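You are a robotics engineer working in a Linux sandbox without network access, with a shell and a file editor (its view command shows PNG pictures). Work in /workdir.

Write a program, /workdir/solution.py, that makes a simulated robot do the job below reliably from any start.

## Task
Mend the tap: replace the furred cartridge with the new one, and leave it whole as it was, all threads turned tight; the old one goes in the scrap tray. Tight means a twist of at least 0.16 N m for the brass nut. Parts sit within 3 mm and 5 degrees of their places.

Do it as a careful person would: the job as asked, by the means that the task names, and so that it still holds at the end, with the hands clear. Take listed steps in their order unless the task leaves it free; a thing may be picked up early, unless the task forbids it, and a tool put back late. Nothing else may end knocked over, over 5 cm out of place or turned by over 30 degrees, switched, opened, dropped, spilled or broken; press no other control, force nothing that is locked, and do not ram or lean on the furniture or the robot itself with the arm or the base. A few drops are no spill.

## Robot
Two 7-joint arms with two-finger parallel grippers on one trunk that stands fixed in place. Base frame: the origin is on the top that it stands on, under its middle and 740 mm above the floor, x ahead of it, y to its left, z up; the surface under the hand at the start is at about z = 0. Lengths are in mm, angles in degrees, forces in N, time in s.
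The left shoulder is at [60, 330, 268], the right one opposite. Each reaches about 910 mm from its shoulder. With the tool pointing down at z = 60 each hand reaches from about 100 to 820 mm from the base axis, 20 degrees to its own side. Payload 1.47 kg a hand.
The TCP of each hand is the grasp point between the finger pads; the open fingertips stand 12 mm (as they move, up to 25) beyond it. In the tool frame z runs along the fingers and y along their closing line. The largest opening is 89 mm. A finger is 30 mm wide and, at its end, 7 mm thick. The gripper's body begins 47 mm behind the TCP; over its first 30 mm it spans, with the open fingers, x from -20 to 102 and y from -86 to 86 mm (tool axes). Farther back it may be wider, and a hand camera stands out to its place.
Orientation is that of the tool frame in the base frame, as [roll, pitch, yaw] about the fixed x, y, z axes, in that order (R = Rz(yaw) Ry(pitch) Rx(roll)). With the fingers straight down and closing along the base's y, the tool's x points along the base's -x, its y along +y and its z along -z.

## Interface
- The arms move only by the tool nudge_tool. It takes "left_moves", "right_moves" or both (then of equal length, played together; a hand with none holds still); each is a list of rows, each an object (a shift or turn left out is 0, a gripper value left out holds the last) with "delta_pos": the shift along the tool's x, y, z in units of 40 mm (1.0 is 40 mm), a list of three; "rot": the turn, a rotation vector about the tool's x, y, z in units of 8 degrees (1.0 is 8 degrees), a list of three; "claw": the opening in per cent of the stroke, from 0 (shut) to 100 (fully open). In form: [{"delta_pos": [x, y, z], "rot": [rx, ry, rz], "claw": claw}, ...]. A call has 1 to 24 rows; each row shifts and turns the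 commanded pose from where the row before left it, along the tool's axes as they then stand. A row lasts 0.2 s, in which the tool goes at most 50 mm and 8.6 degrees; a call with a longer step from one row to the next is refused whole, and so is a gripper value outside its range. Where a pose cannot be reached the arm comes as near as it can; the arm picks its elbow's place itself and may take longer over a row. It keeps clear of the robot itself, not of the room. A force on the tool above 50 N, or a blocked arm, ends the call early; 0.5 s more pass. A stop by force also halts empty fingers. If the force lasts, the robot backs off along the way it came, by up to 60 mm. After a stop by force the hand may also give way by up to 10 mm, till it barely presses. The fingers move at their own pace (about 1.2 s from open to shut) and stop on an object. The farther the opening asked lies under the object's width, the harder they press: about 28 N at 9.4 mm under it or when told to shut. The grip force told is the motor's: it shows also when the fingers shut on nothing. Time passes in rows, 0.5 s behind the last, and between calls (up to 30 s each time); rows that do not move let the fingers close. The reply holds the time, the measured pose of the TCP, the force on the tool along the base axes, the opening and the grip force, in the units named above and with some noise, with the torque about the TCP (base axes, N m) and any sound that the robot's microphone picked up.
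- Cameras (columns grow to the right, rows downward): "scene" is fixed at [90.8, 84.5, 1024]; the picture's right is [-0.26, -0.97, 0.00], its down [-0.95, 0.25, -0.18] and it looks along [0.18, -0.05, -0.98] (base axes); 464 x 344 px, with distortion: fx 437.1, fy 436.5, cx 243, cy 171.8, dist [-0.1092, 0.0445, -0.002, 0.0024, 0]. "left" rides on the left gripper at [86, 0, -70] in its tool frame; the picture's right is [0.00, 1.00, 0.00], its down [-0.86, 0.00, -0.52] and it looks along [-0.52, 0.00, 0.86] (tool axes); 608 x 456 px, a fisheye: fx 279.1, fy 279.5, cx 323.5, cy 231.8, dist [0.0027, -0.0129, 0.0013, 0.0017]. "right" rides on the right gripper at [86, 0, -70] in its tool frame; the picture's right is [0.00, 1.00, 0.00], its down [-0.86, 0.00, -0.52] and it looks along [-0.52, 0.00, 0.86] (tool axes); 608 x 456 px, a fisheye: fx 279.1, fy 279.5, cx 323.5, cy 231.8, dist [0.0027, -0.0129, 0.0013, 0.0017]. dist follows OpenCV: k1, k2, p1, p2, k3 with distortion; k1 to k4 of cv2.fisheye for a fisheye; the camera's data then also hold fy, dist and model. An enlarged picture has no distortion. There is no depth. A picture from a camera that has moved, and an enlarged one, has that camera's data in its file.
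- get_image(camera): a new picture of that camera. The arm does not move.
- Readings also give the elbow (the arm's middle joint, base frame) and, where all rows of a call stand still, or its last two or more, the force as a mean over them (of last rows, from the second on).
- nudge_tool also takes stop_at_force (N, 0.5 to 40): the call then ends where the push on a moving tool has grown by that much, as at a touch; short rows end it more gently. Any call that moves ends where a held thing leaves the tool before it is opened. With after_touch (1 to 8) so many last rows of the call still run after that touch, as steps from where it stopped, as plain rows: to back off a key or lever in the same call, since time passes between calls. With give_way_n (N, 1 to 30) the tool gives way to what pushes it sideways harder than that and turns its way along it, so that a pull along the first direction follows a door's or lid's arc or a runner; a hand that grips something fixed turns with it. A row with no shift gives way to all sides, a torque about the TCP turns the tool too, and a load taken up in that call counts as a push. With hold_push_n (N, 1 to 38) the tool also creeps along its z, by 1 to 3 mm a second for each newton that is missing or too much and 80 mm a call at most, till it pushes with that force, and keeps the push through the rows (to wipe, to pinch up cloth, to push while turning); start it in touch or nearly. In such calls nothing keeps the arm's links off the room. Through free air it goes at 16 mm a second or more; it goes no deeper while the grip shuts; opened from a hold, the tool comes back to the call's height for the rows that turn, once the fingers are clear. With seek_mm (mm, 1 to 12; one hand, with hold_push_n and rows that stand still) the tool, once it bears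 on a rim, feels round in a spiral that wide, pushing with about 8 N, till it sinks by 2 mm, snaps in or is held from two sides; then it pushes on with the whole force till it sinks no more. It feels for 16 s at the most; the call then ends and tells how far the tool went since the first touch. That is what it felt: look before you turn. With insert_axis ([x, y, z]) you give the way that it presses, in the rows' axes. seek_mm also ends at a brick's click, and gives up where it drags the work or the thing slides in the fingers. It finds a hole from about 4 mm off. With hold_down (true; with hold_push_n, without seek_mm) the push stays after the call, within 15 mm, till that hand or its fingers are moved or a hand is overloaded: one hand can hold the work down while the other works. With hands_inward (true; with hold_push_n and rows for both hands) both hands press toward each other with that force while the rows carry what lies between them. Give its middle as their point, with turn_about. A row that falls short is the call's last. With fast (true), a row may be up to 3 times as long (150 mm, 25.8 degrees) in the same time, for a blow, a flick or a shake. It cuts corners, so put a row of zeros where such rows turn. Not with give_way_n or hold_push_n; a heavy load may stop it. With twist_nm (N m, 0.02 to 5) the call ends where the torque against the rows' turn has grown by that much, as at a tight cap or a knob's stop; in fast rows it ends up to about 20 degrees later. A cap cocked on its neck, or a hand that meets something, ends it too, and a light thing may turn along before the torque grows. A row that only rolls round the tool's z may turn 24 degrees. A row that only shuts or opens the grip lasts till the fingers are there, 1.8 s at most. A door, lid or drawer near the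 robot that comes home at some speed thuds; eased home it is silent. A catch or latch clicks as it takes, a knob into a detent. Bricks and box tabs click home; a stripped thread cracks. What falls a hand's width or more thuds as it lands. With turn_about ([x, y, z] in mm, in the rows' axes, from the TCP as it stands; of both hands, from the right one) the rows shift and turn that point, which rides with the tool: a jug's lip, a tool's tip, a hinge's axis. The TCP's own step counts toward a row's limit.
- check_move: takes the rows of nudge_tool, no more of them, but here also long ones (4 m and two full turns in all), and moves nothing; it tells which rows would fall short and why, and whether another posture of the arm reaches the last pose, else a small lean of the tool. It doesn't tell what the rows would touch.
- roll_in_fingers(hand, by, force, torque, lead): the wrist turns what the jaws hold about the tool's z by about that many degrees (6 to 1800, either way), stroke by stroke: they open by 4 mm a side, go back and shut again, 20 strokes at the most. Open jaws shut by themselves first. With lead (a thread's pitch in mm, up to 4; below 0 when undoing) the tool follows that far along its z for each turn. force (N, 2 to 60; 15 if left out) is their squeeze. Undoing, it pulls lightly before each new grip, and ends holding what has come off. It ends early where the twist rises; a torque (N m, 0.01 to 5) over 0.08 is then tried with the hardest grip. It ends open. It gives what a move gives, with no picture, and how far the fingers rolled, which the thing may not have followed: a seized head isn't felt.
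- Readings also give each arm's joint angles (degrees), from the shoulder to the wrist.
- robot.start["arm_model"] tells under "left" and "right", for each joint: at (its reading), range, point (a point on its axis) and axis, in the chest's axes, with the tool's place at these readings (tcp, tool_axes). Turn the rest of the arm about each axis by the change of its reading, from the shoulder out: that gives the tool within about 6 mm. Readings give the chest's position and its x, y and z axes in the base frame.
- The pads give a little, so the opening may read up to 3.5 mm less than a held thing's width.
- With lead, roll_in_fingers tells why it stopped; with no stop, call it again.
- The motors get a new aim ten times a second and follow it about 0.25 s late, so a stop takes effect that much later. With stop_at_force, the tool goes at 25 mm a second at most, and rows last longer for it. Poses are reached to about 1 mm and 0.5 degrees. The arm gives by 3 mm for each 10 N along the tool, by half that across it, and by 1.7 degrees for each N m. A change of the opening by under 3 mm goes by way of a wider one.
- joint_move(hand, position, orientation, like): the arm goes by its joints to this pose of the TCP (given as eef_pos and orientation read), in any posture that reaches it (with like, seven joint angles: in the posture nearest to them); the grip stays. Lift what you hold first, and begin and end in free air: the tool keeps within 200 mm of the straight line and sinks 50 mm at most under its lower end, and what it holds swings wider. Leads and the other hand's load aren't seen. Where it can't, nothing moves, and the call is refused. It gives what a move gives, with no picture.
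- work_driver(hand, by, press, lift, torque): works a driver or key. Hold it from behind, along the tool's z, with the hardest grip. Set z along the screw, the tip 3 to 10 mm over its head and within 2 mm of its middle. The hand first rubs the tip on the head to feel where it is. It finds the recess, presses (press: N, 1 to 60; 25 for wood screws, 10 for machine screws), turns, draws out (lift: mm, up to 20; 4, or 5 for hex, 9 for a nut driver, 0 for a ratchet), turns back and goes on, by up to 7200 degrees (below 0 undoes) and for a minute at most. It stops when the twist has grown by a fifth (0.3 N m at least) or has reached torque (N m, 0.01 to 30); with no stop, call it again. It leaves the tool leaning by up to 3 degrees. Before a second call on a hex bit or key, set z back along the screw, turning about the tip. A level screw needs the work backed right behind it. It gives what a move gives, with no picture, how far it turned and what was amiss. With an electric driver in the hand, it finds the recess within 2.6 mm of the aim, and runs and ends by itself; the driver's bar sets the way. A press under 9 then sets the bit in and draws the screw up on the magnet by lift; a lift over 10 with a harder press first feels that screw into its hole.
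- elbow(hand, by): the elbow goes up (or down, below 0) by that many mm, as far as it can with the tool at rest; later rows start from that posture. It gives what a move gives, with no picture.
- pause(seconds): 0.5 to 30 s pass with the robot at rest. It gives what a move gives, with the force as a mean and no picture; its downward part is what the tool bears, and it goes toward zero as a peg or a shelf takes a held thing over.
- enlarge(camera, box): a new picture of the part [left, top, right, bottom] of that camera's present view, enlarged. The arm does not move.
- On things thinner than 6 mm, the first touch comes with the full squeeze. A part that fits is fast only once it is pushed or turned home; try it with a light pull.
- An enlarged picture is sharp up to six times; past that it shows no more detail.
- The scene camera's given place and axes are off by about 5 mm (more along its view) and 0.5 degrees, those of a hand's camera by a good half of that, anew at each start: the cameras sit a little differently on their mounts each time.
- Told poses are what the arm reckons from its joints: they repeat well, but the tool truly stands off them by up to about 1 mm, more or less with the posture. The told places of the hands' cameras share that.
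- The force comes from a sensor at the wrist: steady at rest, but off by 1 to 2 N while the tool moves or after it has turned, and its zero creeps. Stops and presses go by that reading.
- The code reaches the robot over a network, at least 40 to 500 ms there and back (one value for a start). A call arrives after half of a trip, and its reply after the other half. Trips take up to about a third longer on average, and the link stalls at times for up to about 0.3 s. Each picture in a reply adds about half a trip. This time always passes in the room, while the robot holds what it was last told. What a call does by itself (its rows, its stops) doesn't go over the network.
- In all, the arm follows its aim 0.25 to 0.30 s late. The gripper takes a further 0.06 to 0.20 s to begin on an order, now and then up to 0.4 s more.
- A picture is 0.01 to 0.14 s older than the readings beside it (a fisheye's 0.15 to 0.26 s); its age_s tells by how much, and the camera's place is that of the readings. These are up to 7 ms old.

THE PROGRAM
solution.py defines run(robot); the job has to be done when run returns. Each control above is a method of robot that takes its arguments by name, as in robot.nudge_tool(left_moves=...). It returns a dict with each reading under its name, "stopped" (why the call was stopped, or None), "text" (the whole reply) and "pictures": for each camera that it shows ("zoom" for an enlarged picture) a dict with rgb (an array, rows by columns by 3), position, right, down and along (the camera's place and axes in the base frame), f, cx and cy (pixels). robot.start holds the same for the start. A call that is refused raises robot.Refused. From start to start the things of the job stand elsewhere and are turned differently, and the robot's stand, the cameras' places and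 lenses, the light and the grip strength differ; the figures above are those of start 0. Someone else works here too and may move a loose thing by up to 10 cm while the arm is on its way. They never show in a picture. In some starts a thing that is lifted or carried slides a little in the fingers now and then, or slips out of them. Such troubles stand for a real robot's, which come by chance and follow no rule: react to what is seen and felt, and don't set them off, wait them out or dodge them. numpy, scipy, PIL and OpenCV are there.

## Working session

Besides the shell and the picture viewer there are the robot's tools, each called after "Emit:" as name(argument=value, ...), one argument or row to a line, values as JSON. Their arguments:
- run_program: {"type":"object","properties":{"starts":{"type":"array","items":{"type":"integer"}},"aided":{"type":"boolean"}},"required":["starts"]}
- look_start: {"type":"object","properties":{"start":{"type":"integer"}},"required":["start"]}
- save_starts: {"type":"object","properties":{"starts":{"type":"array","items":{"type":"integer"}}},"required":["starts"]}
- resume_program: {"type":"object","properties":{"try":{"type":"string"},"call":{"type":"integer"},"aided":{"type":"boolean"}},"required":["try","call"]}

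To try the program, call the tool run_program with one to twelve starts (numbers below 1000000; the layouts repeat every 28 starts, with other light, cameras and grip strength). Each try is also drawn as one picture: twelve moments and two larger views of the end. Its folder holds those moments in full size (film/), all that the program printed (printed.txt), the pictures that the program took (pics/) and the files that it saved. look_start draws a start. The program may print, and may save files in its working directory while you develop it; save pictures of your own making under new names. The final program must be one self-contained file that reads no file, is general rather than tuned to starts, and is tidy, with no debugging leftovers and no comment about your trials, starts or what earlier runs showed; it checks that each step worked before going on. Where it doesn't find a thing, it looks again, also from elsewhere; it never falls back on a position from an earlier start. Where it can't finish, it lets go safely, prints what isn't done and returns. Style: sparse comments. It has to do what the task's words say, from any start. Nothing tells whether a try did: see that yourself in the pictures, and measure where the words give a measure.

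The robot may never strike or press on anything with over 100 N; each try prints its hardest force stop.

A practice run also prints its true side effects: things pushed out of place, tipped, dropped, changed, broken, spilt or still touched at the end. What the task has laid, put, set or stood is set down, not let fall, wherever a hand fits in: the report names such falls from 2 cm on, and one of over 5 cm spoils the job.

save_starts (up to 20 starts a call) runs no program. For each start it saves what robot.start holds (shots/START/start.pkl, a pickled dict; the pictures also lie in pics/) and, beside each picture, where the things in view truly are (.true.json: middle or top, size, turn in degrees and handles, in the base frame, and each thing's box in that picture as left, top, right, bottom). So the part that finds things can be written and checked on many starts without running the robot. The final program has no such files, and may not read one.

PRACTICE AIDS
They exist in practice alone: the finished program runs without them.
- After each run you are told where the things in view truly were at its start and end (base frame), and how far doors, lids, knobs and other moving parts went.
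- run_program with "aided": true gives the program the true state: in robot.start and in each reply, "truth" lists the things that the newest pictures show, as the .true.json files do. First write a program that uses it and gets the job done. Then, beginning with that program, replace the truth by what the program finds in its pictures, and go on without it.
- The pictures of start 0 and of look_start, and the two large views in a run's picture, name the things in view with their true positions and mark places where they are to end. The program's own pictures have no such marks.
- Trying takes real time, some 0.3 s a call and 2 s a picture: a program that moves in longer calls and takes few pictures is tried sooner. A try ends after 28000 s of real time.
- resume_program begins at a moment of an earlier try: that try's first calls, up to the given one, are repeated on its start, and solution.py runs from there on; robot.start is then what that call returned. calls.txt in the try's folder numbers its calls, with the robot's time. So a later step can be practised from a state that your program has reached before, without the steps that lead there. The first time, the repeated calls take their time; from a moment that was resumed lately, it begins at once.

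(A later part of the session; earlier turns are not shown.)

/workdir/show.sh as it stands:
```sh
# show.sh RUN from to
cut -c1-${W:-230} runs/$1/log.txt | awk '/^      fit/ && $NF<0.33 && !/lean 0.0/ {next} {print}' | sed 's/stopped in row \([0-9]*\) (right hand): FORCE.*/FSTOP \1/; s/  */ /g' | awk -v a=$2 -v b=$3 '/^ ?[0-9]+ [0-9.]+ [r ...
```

View /workdir/runs/025_start67/film.png

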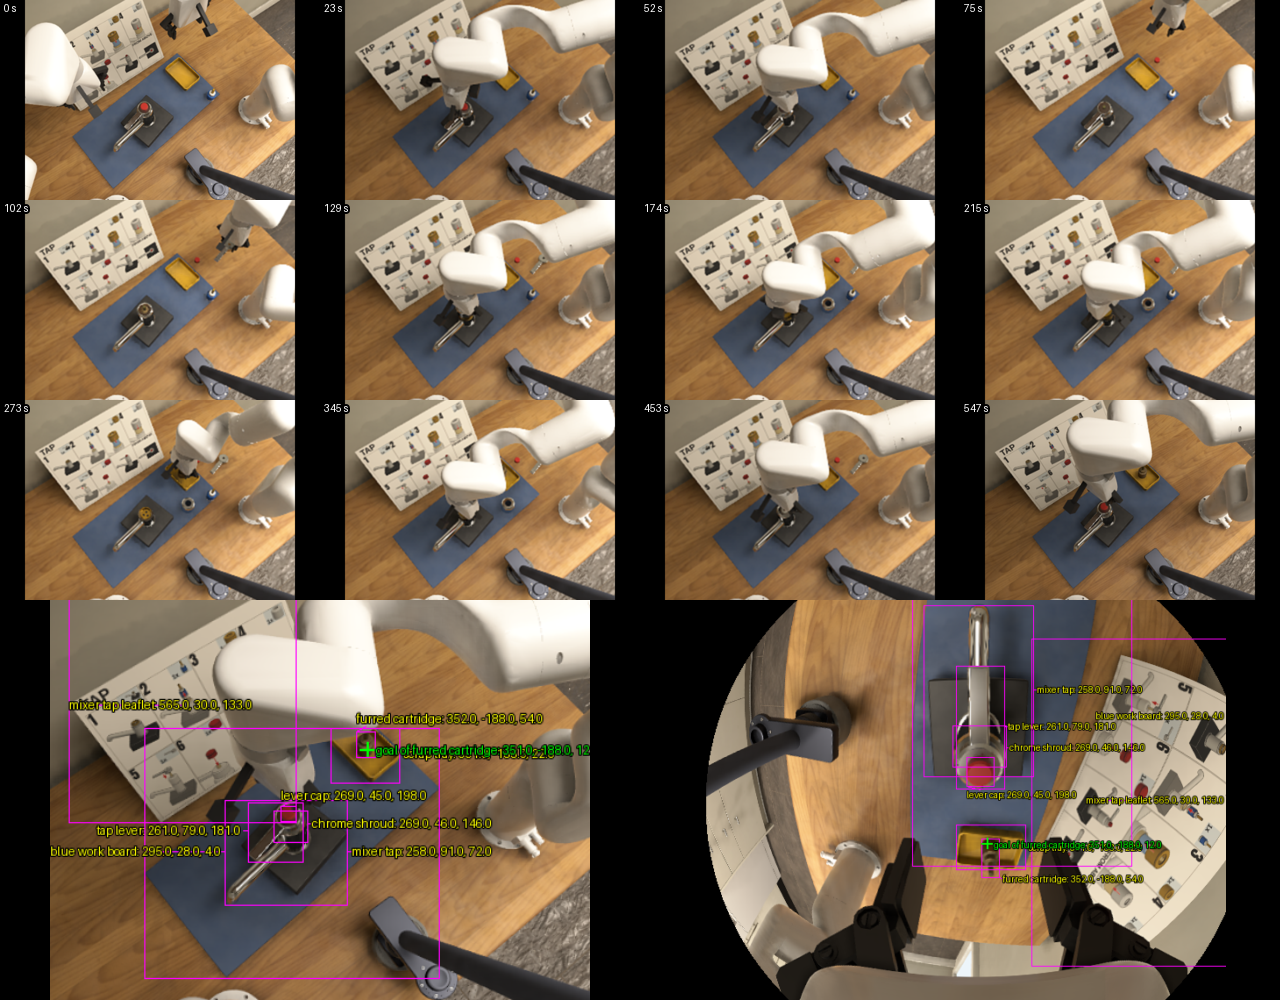

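```bash
cd /workdir; sh show.sh 025_start67 127 161 | cut -c1-200; sh show.sh 025_start69 255 400 | cut -c1-200 | tail -50
```

```text
127 250.2 r [270.8 44.7 165.1] e [ 0.45 -0.01 0.39] yaw 104.2 lean 0.1 F [0. 0.2 0.1] M [-0.02 0. 0. ] w 51.2 J7 -45 
128 251.6 r [270.6 44.7 165.2] e [ 0.14 -0.01 0.39] yaw 104.3 lean 0.2 F [-0.5 -0.8 0.6] M [ 0.05 -0.01 -0.01] w 34.9 J7 -45 
129 253.9 r [271. 44.6 189.6] e [ 0.54 -0.11 0.21] yaw 104.3 lean 0.2 F [ 0.2 -0.2 -0.4] M [0.03 0.04 0. ] w 34.9 J7 -46 
130 255.7 r [270.9 45.2 274. ] e [0.44 0.49 0.61] yaw 104.3 lean 0.2 F [ 0. 0.4 -0.8] M [-0.07 0.01 0. ] w 34.9 J7 -48 
## scrap furred cartridge cpu 14
132 258.6 r [ 353.3 -184.8 273.5] e [-0.57 0.28 0.11] yaw 96.5 lean 0.2 F [ 0.2 0.3 -0.7] M [-0.05 0.03 0. ] w 34.9 J7 -74 
 TRAY [ 351.21 -187.45 8. ] 6.0 3.5205610291087055
134 264.0 r [ 352.2 -188.4 156. ] e [ 0.79 -0.79 35.61] yaw 96.5 lean 0.2 F [-0.2 -0.2 -0.1] M [ 0.03 -0.03 -0.01] w 34.9 J7 -74 
135 266.4 r [ 351.6 -189.3 121.8] e [ 0.19 -1.69 1.41] yaw 96.5 lean 0.2 F [-0.1 0.2 -0.4] M [-0.02 -0.02 0.01] w 34.9 J7 -74 
 fit n=136 pos [ 351.87 -189.34 73.04] lean 0.1 yaw 96.4 match 0.56
 HELD furred cartridge True [ 0.61 -0.13 48.73] [0.15 0.41 0.11] true [351.0, -189.0, 116.0] yaw -84.0 tilt 0 @266
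137 269.2 r [ 351.7 -188.8 73.7] e [ 0.46 -1.08 0.96] yaw 96.5 lean 0.7 F [ 0.1 -0.3 -0.8] M [0.04 0.02 0. ] w 34.9 J7 -72 
138 271.9 r [ 352. -188.6 60.4] e [ 0.76 -0.88 13.66] yaw 96.5 lean 0.7 F [0.5 0. 0.6] M [ 0. 0.02 -0.02] w 34.9 J7 -71 FSTOP 11
139 272.9 r [ 352. -188.7 60.3] e [ 0. -0.1 -0.1] yaw 96.5 lean 0.7 F [0.3 0. 0.2] M [-0.01 0.03 -0.01] w 50.8 J7 -71 
140 274.9 r [ 352.2 -188.8 145.4] e [ 0.2 -0.2 0. ] yaw 96.5 lean 0.7 F [ 0.3 0. -0.1] M [0. 0.04 0. ] w 50.8 J7 -73 
 fit n=141 pos [ 352.25 -188.3 11.72] lean 0.0 yaw 96.4 match 0.66
 SEEN furred cartridge [ 352.29 -188.19 53.72] yaw 96.4 lean 0.0 true [352.0, -188.0, 54.0] yaw -83.0 tilt 0 @275
142 277.0 r [ 352.3 -189. 244.9] e [ 0.1 -0.2 -0.1] yaw 96.5 lean 0.7 F [0.3 0.2 0. ] M [-0.04 0.04 -0.01] w 50.8 J7 -74 
 TRAY [ 351.54 -187.63 8. ] 6.0 0.37747560003234404
145 279.1 r [ 205.6 -220.4 245.7] e [0.15 0.48 0.7 ] yaw 103.9 lean 0.2 F [0.3 0.1 0.3] M [-0.02 0.04 -0.01] w 50.8 J7 -76 
146 284.3 r [ 204.9 -220.7 140.9] e [-0.55 0.18 0.56] yaw 103.9 lean 0.3 F [ 0.3 -0.1 0. ] M [0.02 0.04 0.01] w 50.8 J7 -76 
 fit n=147 pos [ 205.34 -220.65 7.84] lean 0.2 yaw 104.2 match 0.77
 SEEN new cartridge [ 205.39 -220.51 49.84] yaw 104.2 lean 0.2 true [205.0, -220.0, 50.0] yaw -48.0 tilt 0 @284
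## take new cartridge cpu 15
148 285.4 r [ 205. -220.7 140.9] e [-0.34 -0.05 0.42] yaw 103.9 lean 0.3 F [ 0.1 0.1 -0.2] M [-0.02 0.02 0.01] w 50.8 J7 -76 
149 289.9 r [ 204.8 -220.4 55.3] e [-0.54 0.25 -0.44] yaw 103.9 lean 0.3 F [-0.2 -0.1 -0.1] M [ 0.01 -0.03 0.01] w 50.8 J7 -30 
150 291.3 r [ 204.8 -220.3 55.4] e [-0.4 0.29 -0.23] yaw 103.9 lean 0.3 F [-0.4 0.1 0.6] M [-0.02 0. 0. ] w 34.9 J7 -30 
151 294.3 r [ 205.2 -220.7 272.3] e [-0. -0.11 -0.25] yaw 103.9 lean 0.3 F [-0.4 0.3 -1. ] M [-0.04 -0.05 0. ] w 34.4 J7 -30 
## mount new cartridge cpu 15
152 297.0 r [274.8 21.3 273.1] e [-0.33 0.33 0.55] yaw 103.9 lean 0.3 F [-0.4 0. -0.5] M [ 0. -0.05 -0.01] w 34.4 J7 -33 
 fit n=153 pos [275.03 21.35 224.75] lean 0.7 yaw 104.2 match 0.67
 HELD new cartridge True [ 0.14 0.05 48.22] [-0.15 0.16 -0.28] true [275.0, 22.0, 267.0] yaw -45.0 tilt 0 @297
 fit n=154 pos [269.7 45. -0.1] lean 0.0 yaw 104.2 match 0.77
 TAP [269.7 45. -0. ] 104.2
155 299.1 r [269.3 44.7 273. ] e [-0.48 -0.31 0.31] yaw 103.9 lean 0.3 F [ 0.1 -0.1 -0.5] M [0.01 0.01 0. ] w 34.4 J7 -34 
156 303.5 r [269.2 44.9 185.9] e [-0.58 -0.11 -1.31] yaw 103.9 lean 0.3 F [ 0. 0.5 -0.4] M [-0.07 0. 0. ] w 34.4 J7 -38 
157 307.9 r [269.4 45.4 164.8] e [-0.38 0.39 7.59] yaw 103.9 lean 0.3 F [-0.5 -0.8 1.1] M [ 0.05 -0.04 -0.02] w 34.4 J7 -40 FSTOP 19
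 LOWER new cartridge True [-0.38 0.39 -0.41]
158 309.0 r [269.4 45.4 164.7] e [ 0. 0. -0.1] yaw 103.9 lean 0.3 F [-0.3 -0.5 -0.1] M [ 0.07 -0.04 -0.01] w 50.4 J7 -40 
159 311.4 r [269.5 44.7 251.5] e [ 0.1 -0.7 -0.5] yaw 103.9 lean 0.3 F [-0.2 0.2 -0.1] M [-0.01 -0.03 -0.01] w 50.4 J7 -36 
 fit n=160 pos [269.73 45.67 117.21] lean 0.3 yaw 104.2 match 0.63
 fit n=160 pos [269.73 45.69 117.27] lean 0.3 yaw 104.2 match 0.62
 SEEN new cartridge [269.71 45.86 159.21] yaw 104.2 lean 0.3 true [269.0, 46.0, 159.0] yaw -45.0 tilt 0 @311
255 528.9 r [297.3 68.8 232.2] e [-0.49 -0.11 0.37] yaw 93.1 lean 0.7 F [ 0.1 -0.1 -0.9] M [-0.01 0.01 0. ] w 44.1 J7 -33 
256 534.3 r [298.3 69. 197.3] e [0.51 0.09 7.67] yaw 93.1 lean 0.6 F [0.3 0.1 0.9] M [ 0.01 -0.02 0. ] w 44.1 J7 -32 
257 536.3 r [298.2 69.1 197.2] e [0.41 0.19 7.57] yaw 93.1 lean 0.5 F [ 0.3 -0.3 0.5] M [0.03 0. 0. ] w 44.1 J7 -32 FSTOP 5
 LOWER lever True [ 0.41 0.19 -0.43]
258 537.5 r [297.6 68.5 197. ] e [-0.6 -0.6 -0.2] yaw 93.1 lean 0.5 F [ 0. -0.1 -0.1] M [0.02 0.01 0. ] w 60.4 J7 -32 
259 539.7 r [297.6 68.4 251.5] e [-0.6 -0.7 -0.5] yaw 93.1 lean 0.5 F [-0.2 -0.1 0. ] M [ 0.02 -0.01 0. ] w 60.4 J7 -34 
 fit n=260 pos [297.76 69.32 170.61] lean 1.4 yaw 92.5 match 0.56
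 fit n=260 pos [297.1 80.12 185.17] lean 2.4 yaw 93.3 match 0.33
 SEEN lever [296.27 102.52 179.8 ] yaw 92.5 lean 1.4 true [297.0, 103.0, 180.0] yaw -87.0 tilt 2 @540
262 543.2 r [ 312.8 -203.3 246.4] e [ 0.53 -0.26 1.4 ] yaw 75.1 lean 0.1 F [ 0. -0.4 -0.1] M [ 0.07 0.02 -0.03] w 40.5 J7 -51 
263 548.7 r [ 312.3 -203.3 133.6] e [ 0.03 -0.26 0.6 ] yaw 75.1 lean 0.2 F [ 0.2 -0.2 0.2] M [0.03 0.04 0. ] w 40.5 J7 -51 
264 549.5 r [ 312.2 -203.3 133.4] e [-0.07 -0.26 0.4 ] yaw 75.1 lean 0.2 F [0. 0. 0.1] M [0. 0. 0.] w 40.5 J7 -51 
 fit n=265 pos [ 310.5 -203.02 7.03] lean 0.0 yaw 119.9 match 0.96
 fit n=265 pos [ 310.5 -203.03 18.94] lean 180.0 yaw 119.9 match 0.50
 SEEN cap [ 310.5 -203.01 14.03] yaw 119.9 lean 0.0 true [311.0, -204.0, 15.0] yaw -46.0 tilt 0 @550
## take cap cpu 22
266 550.8 r [ 310.7 -202.6 133.4] e [0.2 0.42 0.27] yaw 75.1 lean 0.2 F [ 0. 0.3 -0.1] M [-0.03 -0.01 -0.02] w 40.5 J7 -51 
267 555.6 r [ 310.6 -203.2 35.3] e [ 0.1 -0.18 0.47] yaw 75.1 lean 0.2 F [0. 0. 0.] M [ 0. -0.01 0. ] w 40.5 J7 -50 
268 557.0 r [ 310.6 -203.2 35.3] e [ 0.07 -0.13 0.35] yaw 75.1 lean 0.2 F [-0.1 -0.2 0.5] M [ 0.02 -0.02 0. ] w 23.6 J7 -50 
269 560.0 r [ 310.9 -203.3 253.8] e [ 0.37 -0.23 0.53] yaw 75.1 lean 0.2 F [-0.1 0.1 -0.1] M [-0.02 -0.01 0.01] w 23.6 J7 -50 
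## mount cap cpu 22
270 562.9 r [299.2 44.7 253.3] e [-0.17 0.32 0.03] yaw 92.3 lean 0.4 F [-0.2 -0.2 0. ] M [ 0.01 -0.05 0.03] w 23.6 J7 -36 
 fit n=271 pos [298.95 43.87 224.19] lean 0.0 yaw 92.1 match 0.72
 HELD cap True [-0.02 0.28 28.75] [-0.11 0.07 0.1 ] true [300.0, 44.0, 233.0] yaw -30.0 tilt 0 @563
 fit n=272 pos [298.04 69.67 -0.39] lean 0.0 yaw 92.4 match 0.41
 TAP [298.04 69.67 -0. ] 92.5
273 565.3 r [298. 70.3 252.9] e [ 0.1 0.42 -0.37] yaw 92.6 lean 0.0 F [-0.1 -0.3 -0.1] M [ 0.03 -0.04 0.01] w 23.6 J7 -34 
274 566.9 r [298.9 70. 233.6] e [ 1. 0.12 -0.15] yaw 92.7 lean 0.0 F [-0.2 0.1 -0.1] M [-0.02 -0.03 0. ] w 23.6 J7 -33 
275 571.9 r [299.1 70.3 216.4] e [1.2 0.42 4.65] yaw 92.7 lean 0.1 F [-0.5 -3.6 9.2] M [-0.15 0.12 0.01] w 23.6 J7 -33 
 LOWER cap True [ 1.2 0.42 -3.35]
276 576.5 r [299.3 70.8 216.4] e [ 1.4 0.92 14.65] yaw 92.6 lean 0.1 F [ -4.5 -11.2 25.9] M [-0.34 0.28 0.02] w 23.6 J7 -33 
277 578.6 r [299.2 70.3 216.5] e [ 1.3 0.42 14.75] yaw 92.6 lean 0.0 F [-0.1 0. -0.1] M [ 0. -0.02 0. ] w 40.1 J7 -33 
278 580.6 r [298.6 69.9 252. ] e [0.7 0.02 0. ] yaw 92.7 lean 0.0 F [0.1 0.2 0. ] M [-0.02 0.03 0. ] w 40.1 J7 -34 
 fit n=279 pos [298.52 69.93 191.47] lean 0.1 yaw 92.5 match 0.80
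 fit n=279 pos [298.52 69.93 191.47] lean 0.1 yaw 92.5 match 0.80
 SEEN cap [298.53 69.95 198.47] yaw 92.5 lean 0.1 true [299.0, 70.0, 200.0] yaw -30.0 tilt 0 @581
## align_lever cpu 23
280 582.7 r [297.9 69.7 238.6] e [-0.14 0.03 -0.2 ] yaw 92.6 lean 0.1 F [ 0. 0. -0.1] M [ 0. -0.01 0.01] w 60.0 J7 -33 
 fit n=281 pos [298.2 69.79 170.71] lean 1.9 yaw 92.7 match 0.52
 SEEN lever [296.61 103.07 179.61] yaw 92.7 lean 1.9 true [297.0, 103.0, 180.0] yaw -87.0 tilt 2 @583
282 585.1 r [298.6 70.2 329. ] e [0.6 0.52 0.25] yaw 92.7 lean 0.0 F [ 0. -0.1 0. ] M [0.02 0. 0. ] w 60.0 J7 -34 
```

```bash
cd /workdir; for d in runs/01[5-9]_* runs/02[0-5]_*; do [ -f $d/log.txt ] && awk -v d=$d '/^##/{s=$0} /^ *[0-9]+ +[0-9.]+ r /{pp=p; p=$0} /slipped|left the/{ if ($0 ~ /slipped/) {print d, s; print "    ", substr(pp,1,60); print "    ", substr(p,1,60), substr(p, index(p," w "), 170)} }' $d/log.txt; done | sed 's/  */ /g' | head -150
```

```text
runs/021_start58 ## take nut cpu 11
 192 370.6 r [ 409.2 -395.5 36.8] e [-0.23 0.08 0.6 ] ya
 193 372.8 r [ 410.6 -396.4 185.9] e [ 1.17 -0.82 -76.21] w 0.0 J7 -123 stopped in row 8 (right hand): the held thing left the tool; the commanded pose is now the measured one
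runs/021_start59 ## unscrew cpu 7
 112 219.6 r [309.4 208.7 183.5] e [ 0.3 -0.1 0.19] yaw -
 113 222.2 r [309.6 208.7 261.3] e [ 0.5 -0.1 -0.01] yaw - w 0.0 J7 -128 stopped in row 6 (right hand): the held thing left the tool; the commanded pose is now the measured one
runs/021_start59 ## unscrew cpu 7
 133 256.5 r [310.2 211.8 169.2] e [1.7 0.7 0. ] yaw -49.9 l
 134 259.1 r [312.1 210.7 169.2] e [ 3.6 -0.4 -1. ] yaw 132. w 0.0 J7 -75 stopped in row 10 (right hand): the held thing left the tool; the commanded pose is now the measured one
runs/021_start60 ## take nut cpu 13
 224 444.2 r [ 358.7 -383.7 35.8] e [-0.71 0.1 0.09] ya
 225 446.2 r [ 359. -383.5 169.9] e [ -0.41 0.3 -91.45] w 0.0 J7 -119 stopped in row 8 (right hand): the held thing left the tool; the commanded pose is now the measured one
runs/021_start67 ## park lever cpu 6
 53 98.3 r [ 309. -380. 135.4] e [ 0.89 0.45 48.38] ya
 54 101.0 r [ 309.2 -379.9 88.7] e [1.09 0.55 1.68] yaw 1 w 0.0 J7 -81 stopped in row 11 (right hand): the held thing left the tool; the commanded pose is now the measured one
runs/021_start67 ## park lever cpu 48
 247 506.3 r [400.3 -20.3 400.9] e [ 0.23 -0.23 0.67] yaw -
 249 508.5 r [366.5 -98.3 368.1] e [129.35 282.47 117.48] ya w 0.0 J7 32 heard: thud | stops so far: 1 | stopped in row 7 (right hand): the held thing left the tool; the commanded pose is now the measured one
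runs/021_start69 ## park cap cpu 5
 32 56.8 r [ 311.6 -204.3 251.8] e [-0.72 -0.4 -0.1 ] ya
 34 61.3 r [ 311.9 -204.4 165.4] e [-0.42 -0.5 70.5 ] ya w 0.0 J7 -82 heard: thud | stopped in row 19 (right hand): the held thing left the tool; the commanded pose is now the measured one
runs/025_start56 ## park cap cpu 30
 133 288.7 r [ 311.9 -276.5 252.6] e [ 0.1 -0.44 -0.39] ya
 135 293.9 r [ 312.1 -276. 152.5] e [ 0.3 0.06 64.51] ya w 0.0 J7 -67 heard: thud | stopped in row 22 (right hand): the held thing left the tool; the commanded pose is now the measured one
runs/025_start62 ## park nut cpu 15
 132 278.3 r [ 443.8 -419.4 261.1] e [-0.46 0.63 -0.03] ya
 134 284.4 r [ 443.9 -419.5 141. ] e [-0.36 0.53 44.87] ya w 0.0 J7 -70 heard: thud | stopped in row 24 (right hand): the held thing left the tool; the commanded pose is now the measured one
runs/025_start62 ## take nut cpu 37
 234 502.1 r [ 168.7 -118.6 36. ] e [ 0.01 0.14 -0.31] ya
 235 505.0 r [ 167.5 -119.6 254. ] e [-1.19 -0.86 -6.79] ya w 0.0 J7 -28 heard: thud | stopped in row 12 (right hand): the held thing left the tool; the commanded pose is now the measured one
runs/025_start62 ## park nut cpu 40
 255 552.7 r [ 444.1 -418.7 260.3] e [ 0.01 1.08 -0.81] ya
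 257 556.2 r [ 444.8 -420.6 200.2] e [ 0.71 -0.82 104.09] w 0.0 J7 -71 heard: thud | stopped in row 14 (right hand): the held thing left the tool; the commanded pose is now the measured one
runs/025_start62 ## park nut cpu 51
 310 676.2 r [ 444.3 -421.1 244.6] e [ 0.12 -0.23 -0.4 ] ya
 312 680.0 r [ 444.2 -421.5 178. ] e [ 0.02 -0.63 85.59] ya w 0.0 J7 -76 heard: thud | stopped in row 16 (right hand): the held thing left the tool; the commanded pose is now the measured one
```

```bash
cd /workdir; grep -h -B0 '!! moved' runs/0[12]*/log.txt | awk '{print $3,$4}' | sort | uniq -c; grep -H '!! moved' runs/0[12]*/log.txt | sed 's/  */ /g' | cut -c1-150 | head -70; grep -c "BARE False" runs/0[12]*/log.txt | grep -v ':0'
```

```text
      4  
      1 blue work
      3 chrome shroud
      1 furred cartridge
      2 mixer tap
      1 new cartridge
      1 scrap tray
runs/021_start58/log.txt: !! moved chrome shroud [492.0, -275.0, 23.0] [469.0, -342.0, 23.0] 0
runs/021_start59/log.txt: !! moved mixer tap [294.0, 254.0, 72.0] [288.0, 246.0, 72.0] 0
runs/021_start59/log.txt: !! moved mixer tap [288.0, 247.0, 72.0] [243.0, 263.0, 72.0] 0
runs/021_start59/log.txt: !! moved new cartridge [199.0, -41.0, 50.0] [177.0, -34.0, 50.0] 0
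runs/021_start59/log.txt: !! moved furred cartridge [315.0, 208.0, 159.0] [285.0, 239.0, 159.0] 0
runs/021_start59/log.txt: !! moved blue work board [313.0, 195.0, 4.0] [283.0, 206.0, 4.0] 0
runs/021_start59/log.txt: !! moved scrap tray [330.0, 31.0, 22.0] [307.0, 42.0, 22.0] 0
runs/021_start66/log.txt: !! moved chrome shroud [312.0, -276.0, 23.0] [305.0, -342.0, 23.0] 0
runs/025_start60/log.txt: !! moved chrome shroud [305.0, -323.0, 27.0] [299.0, -423.0, 27.0] 90
```

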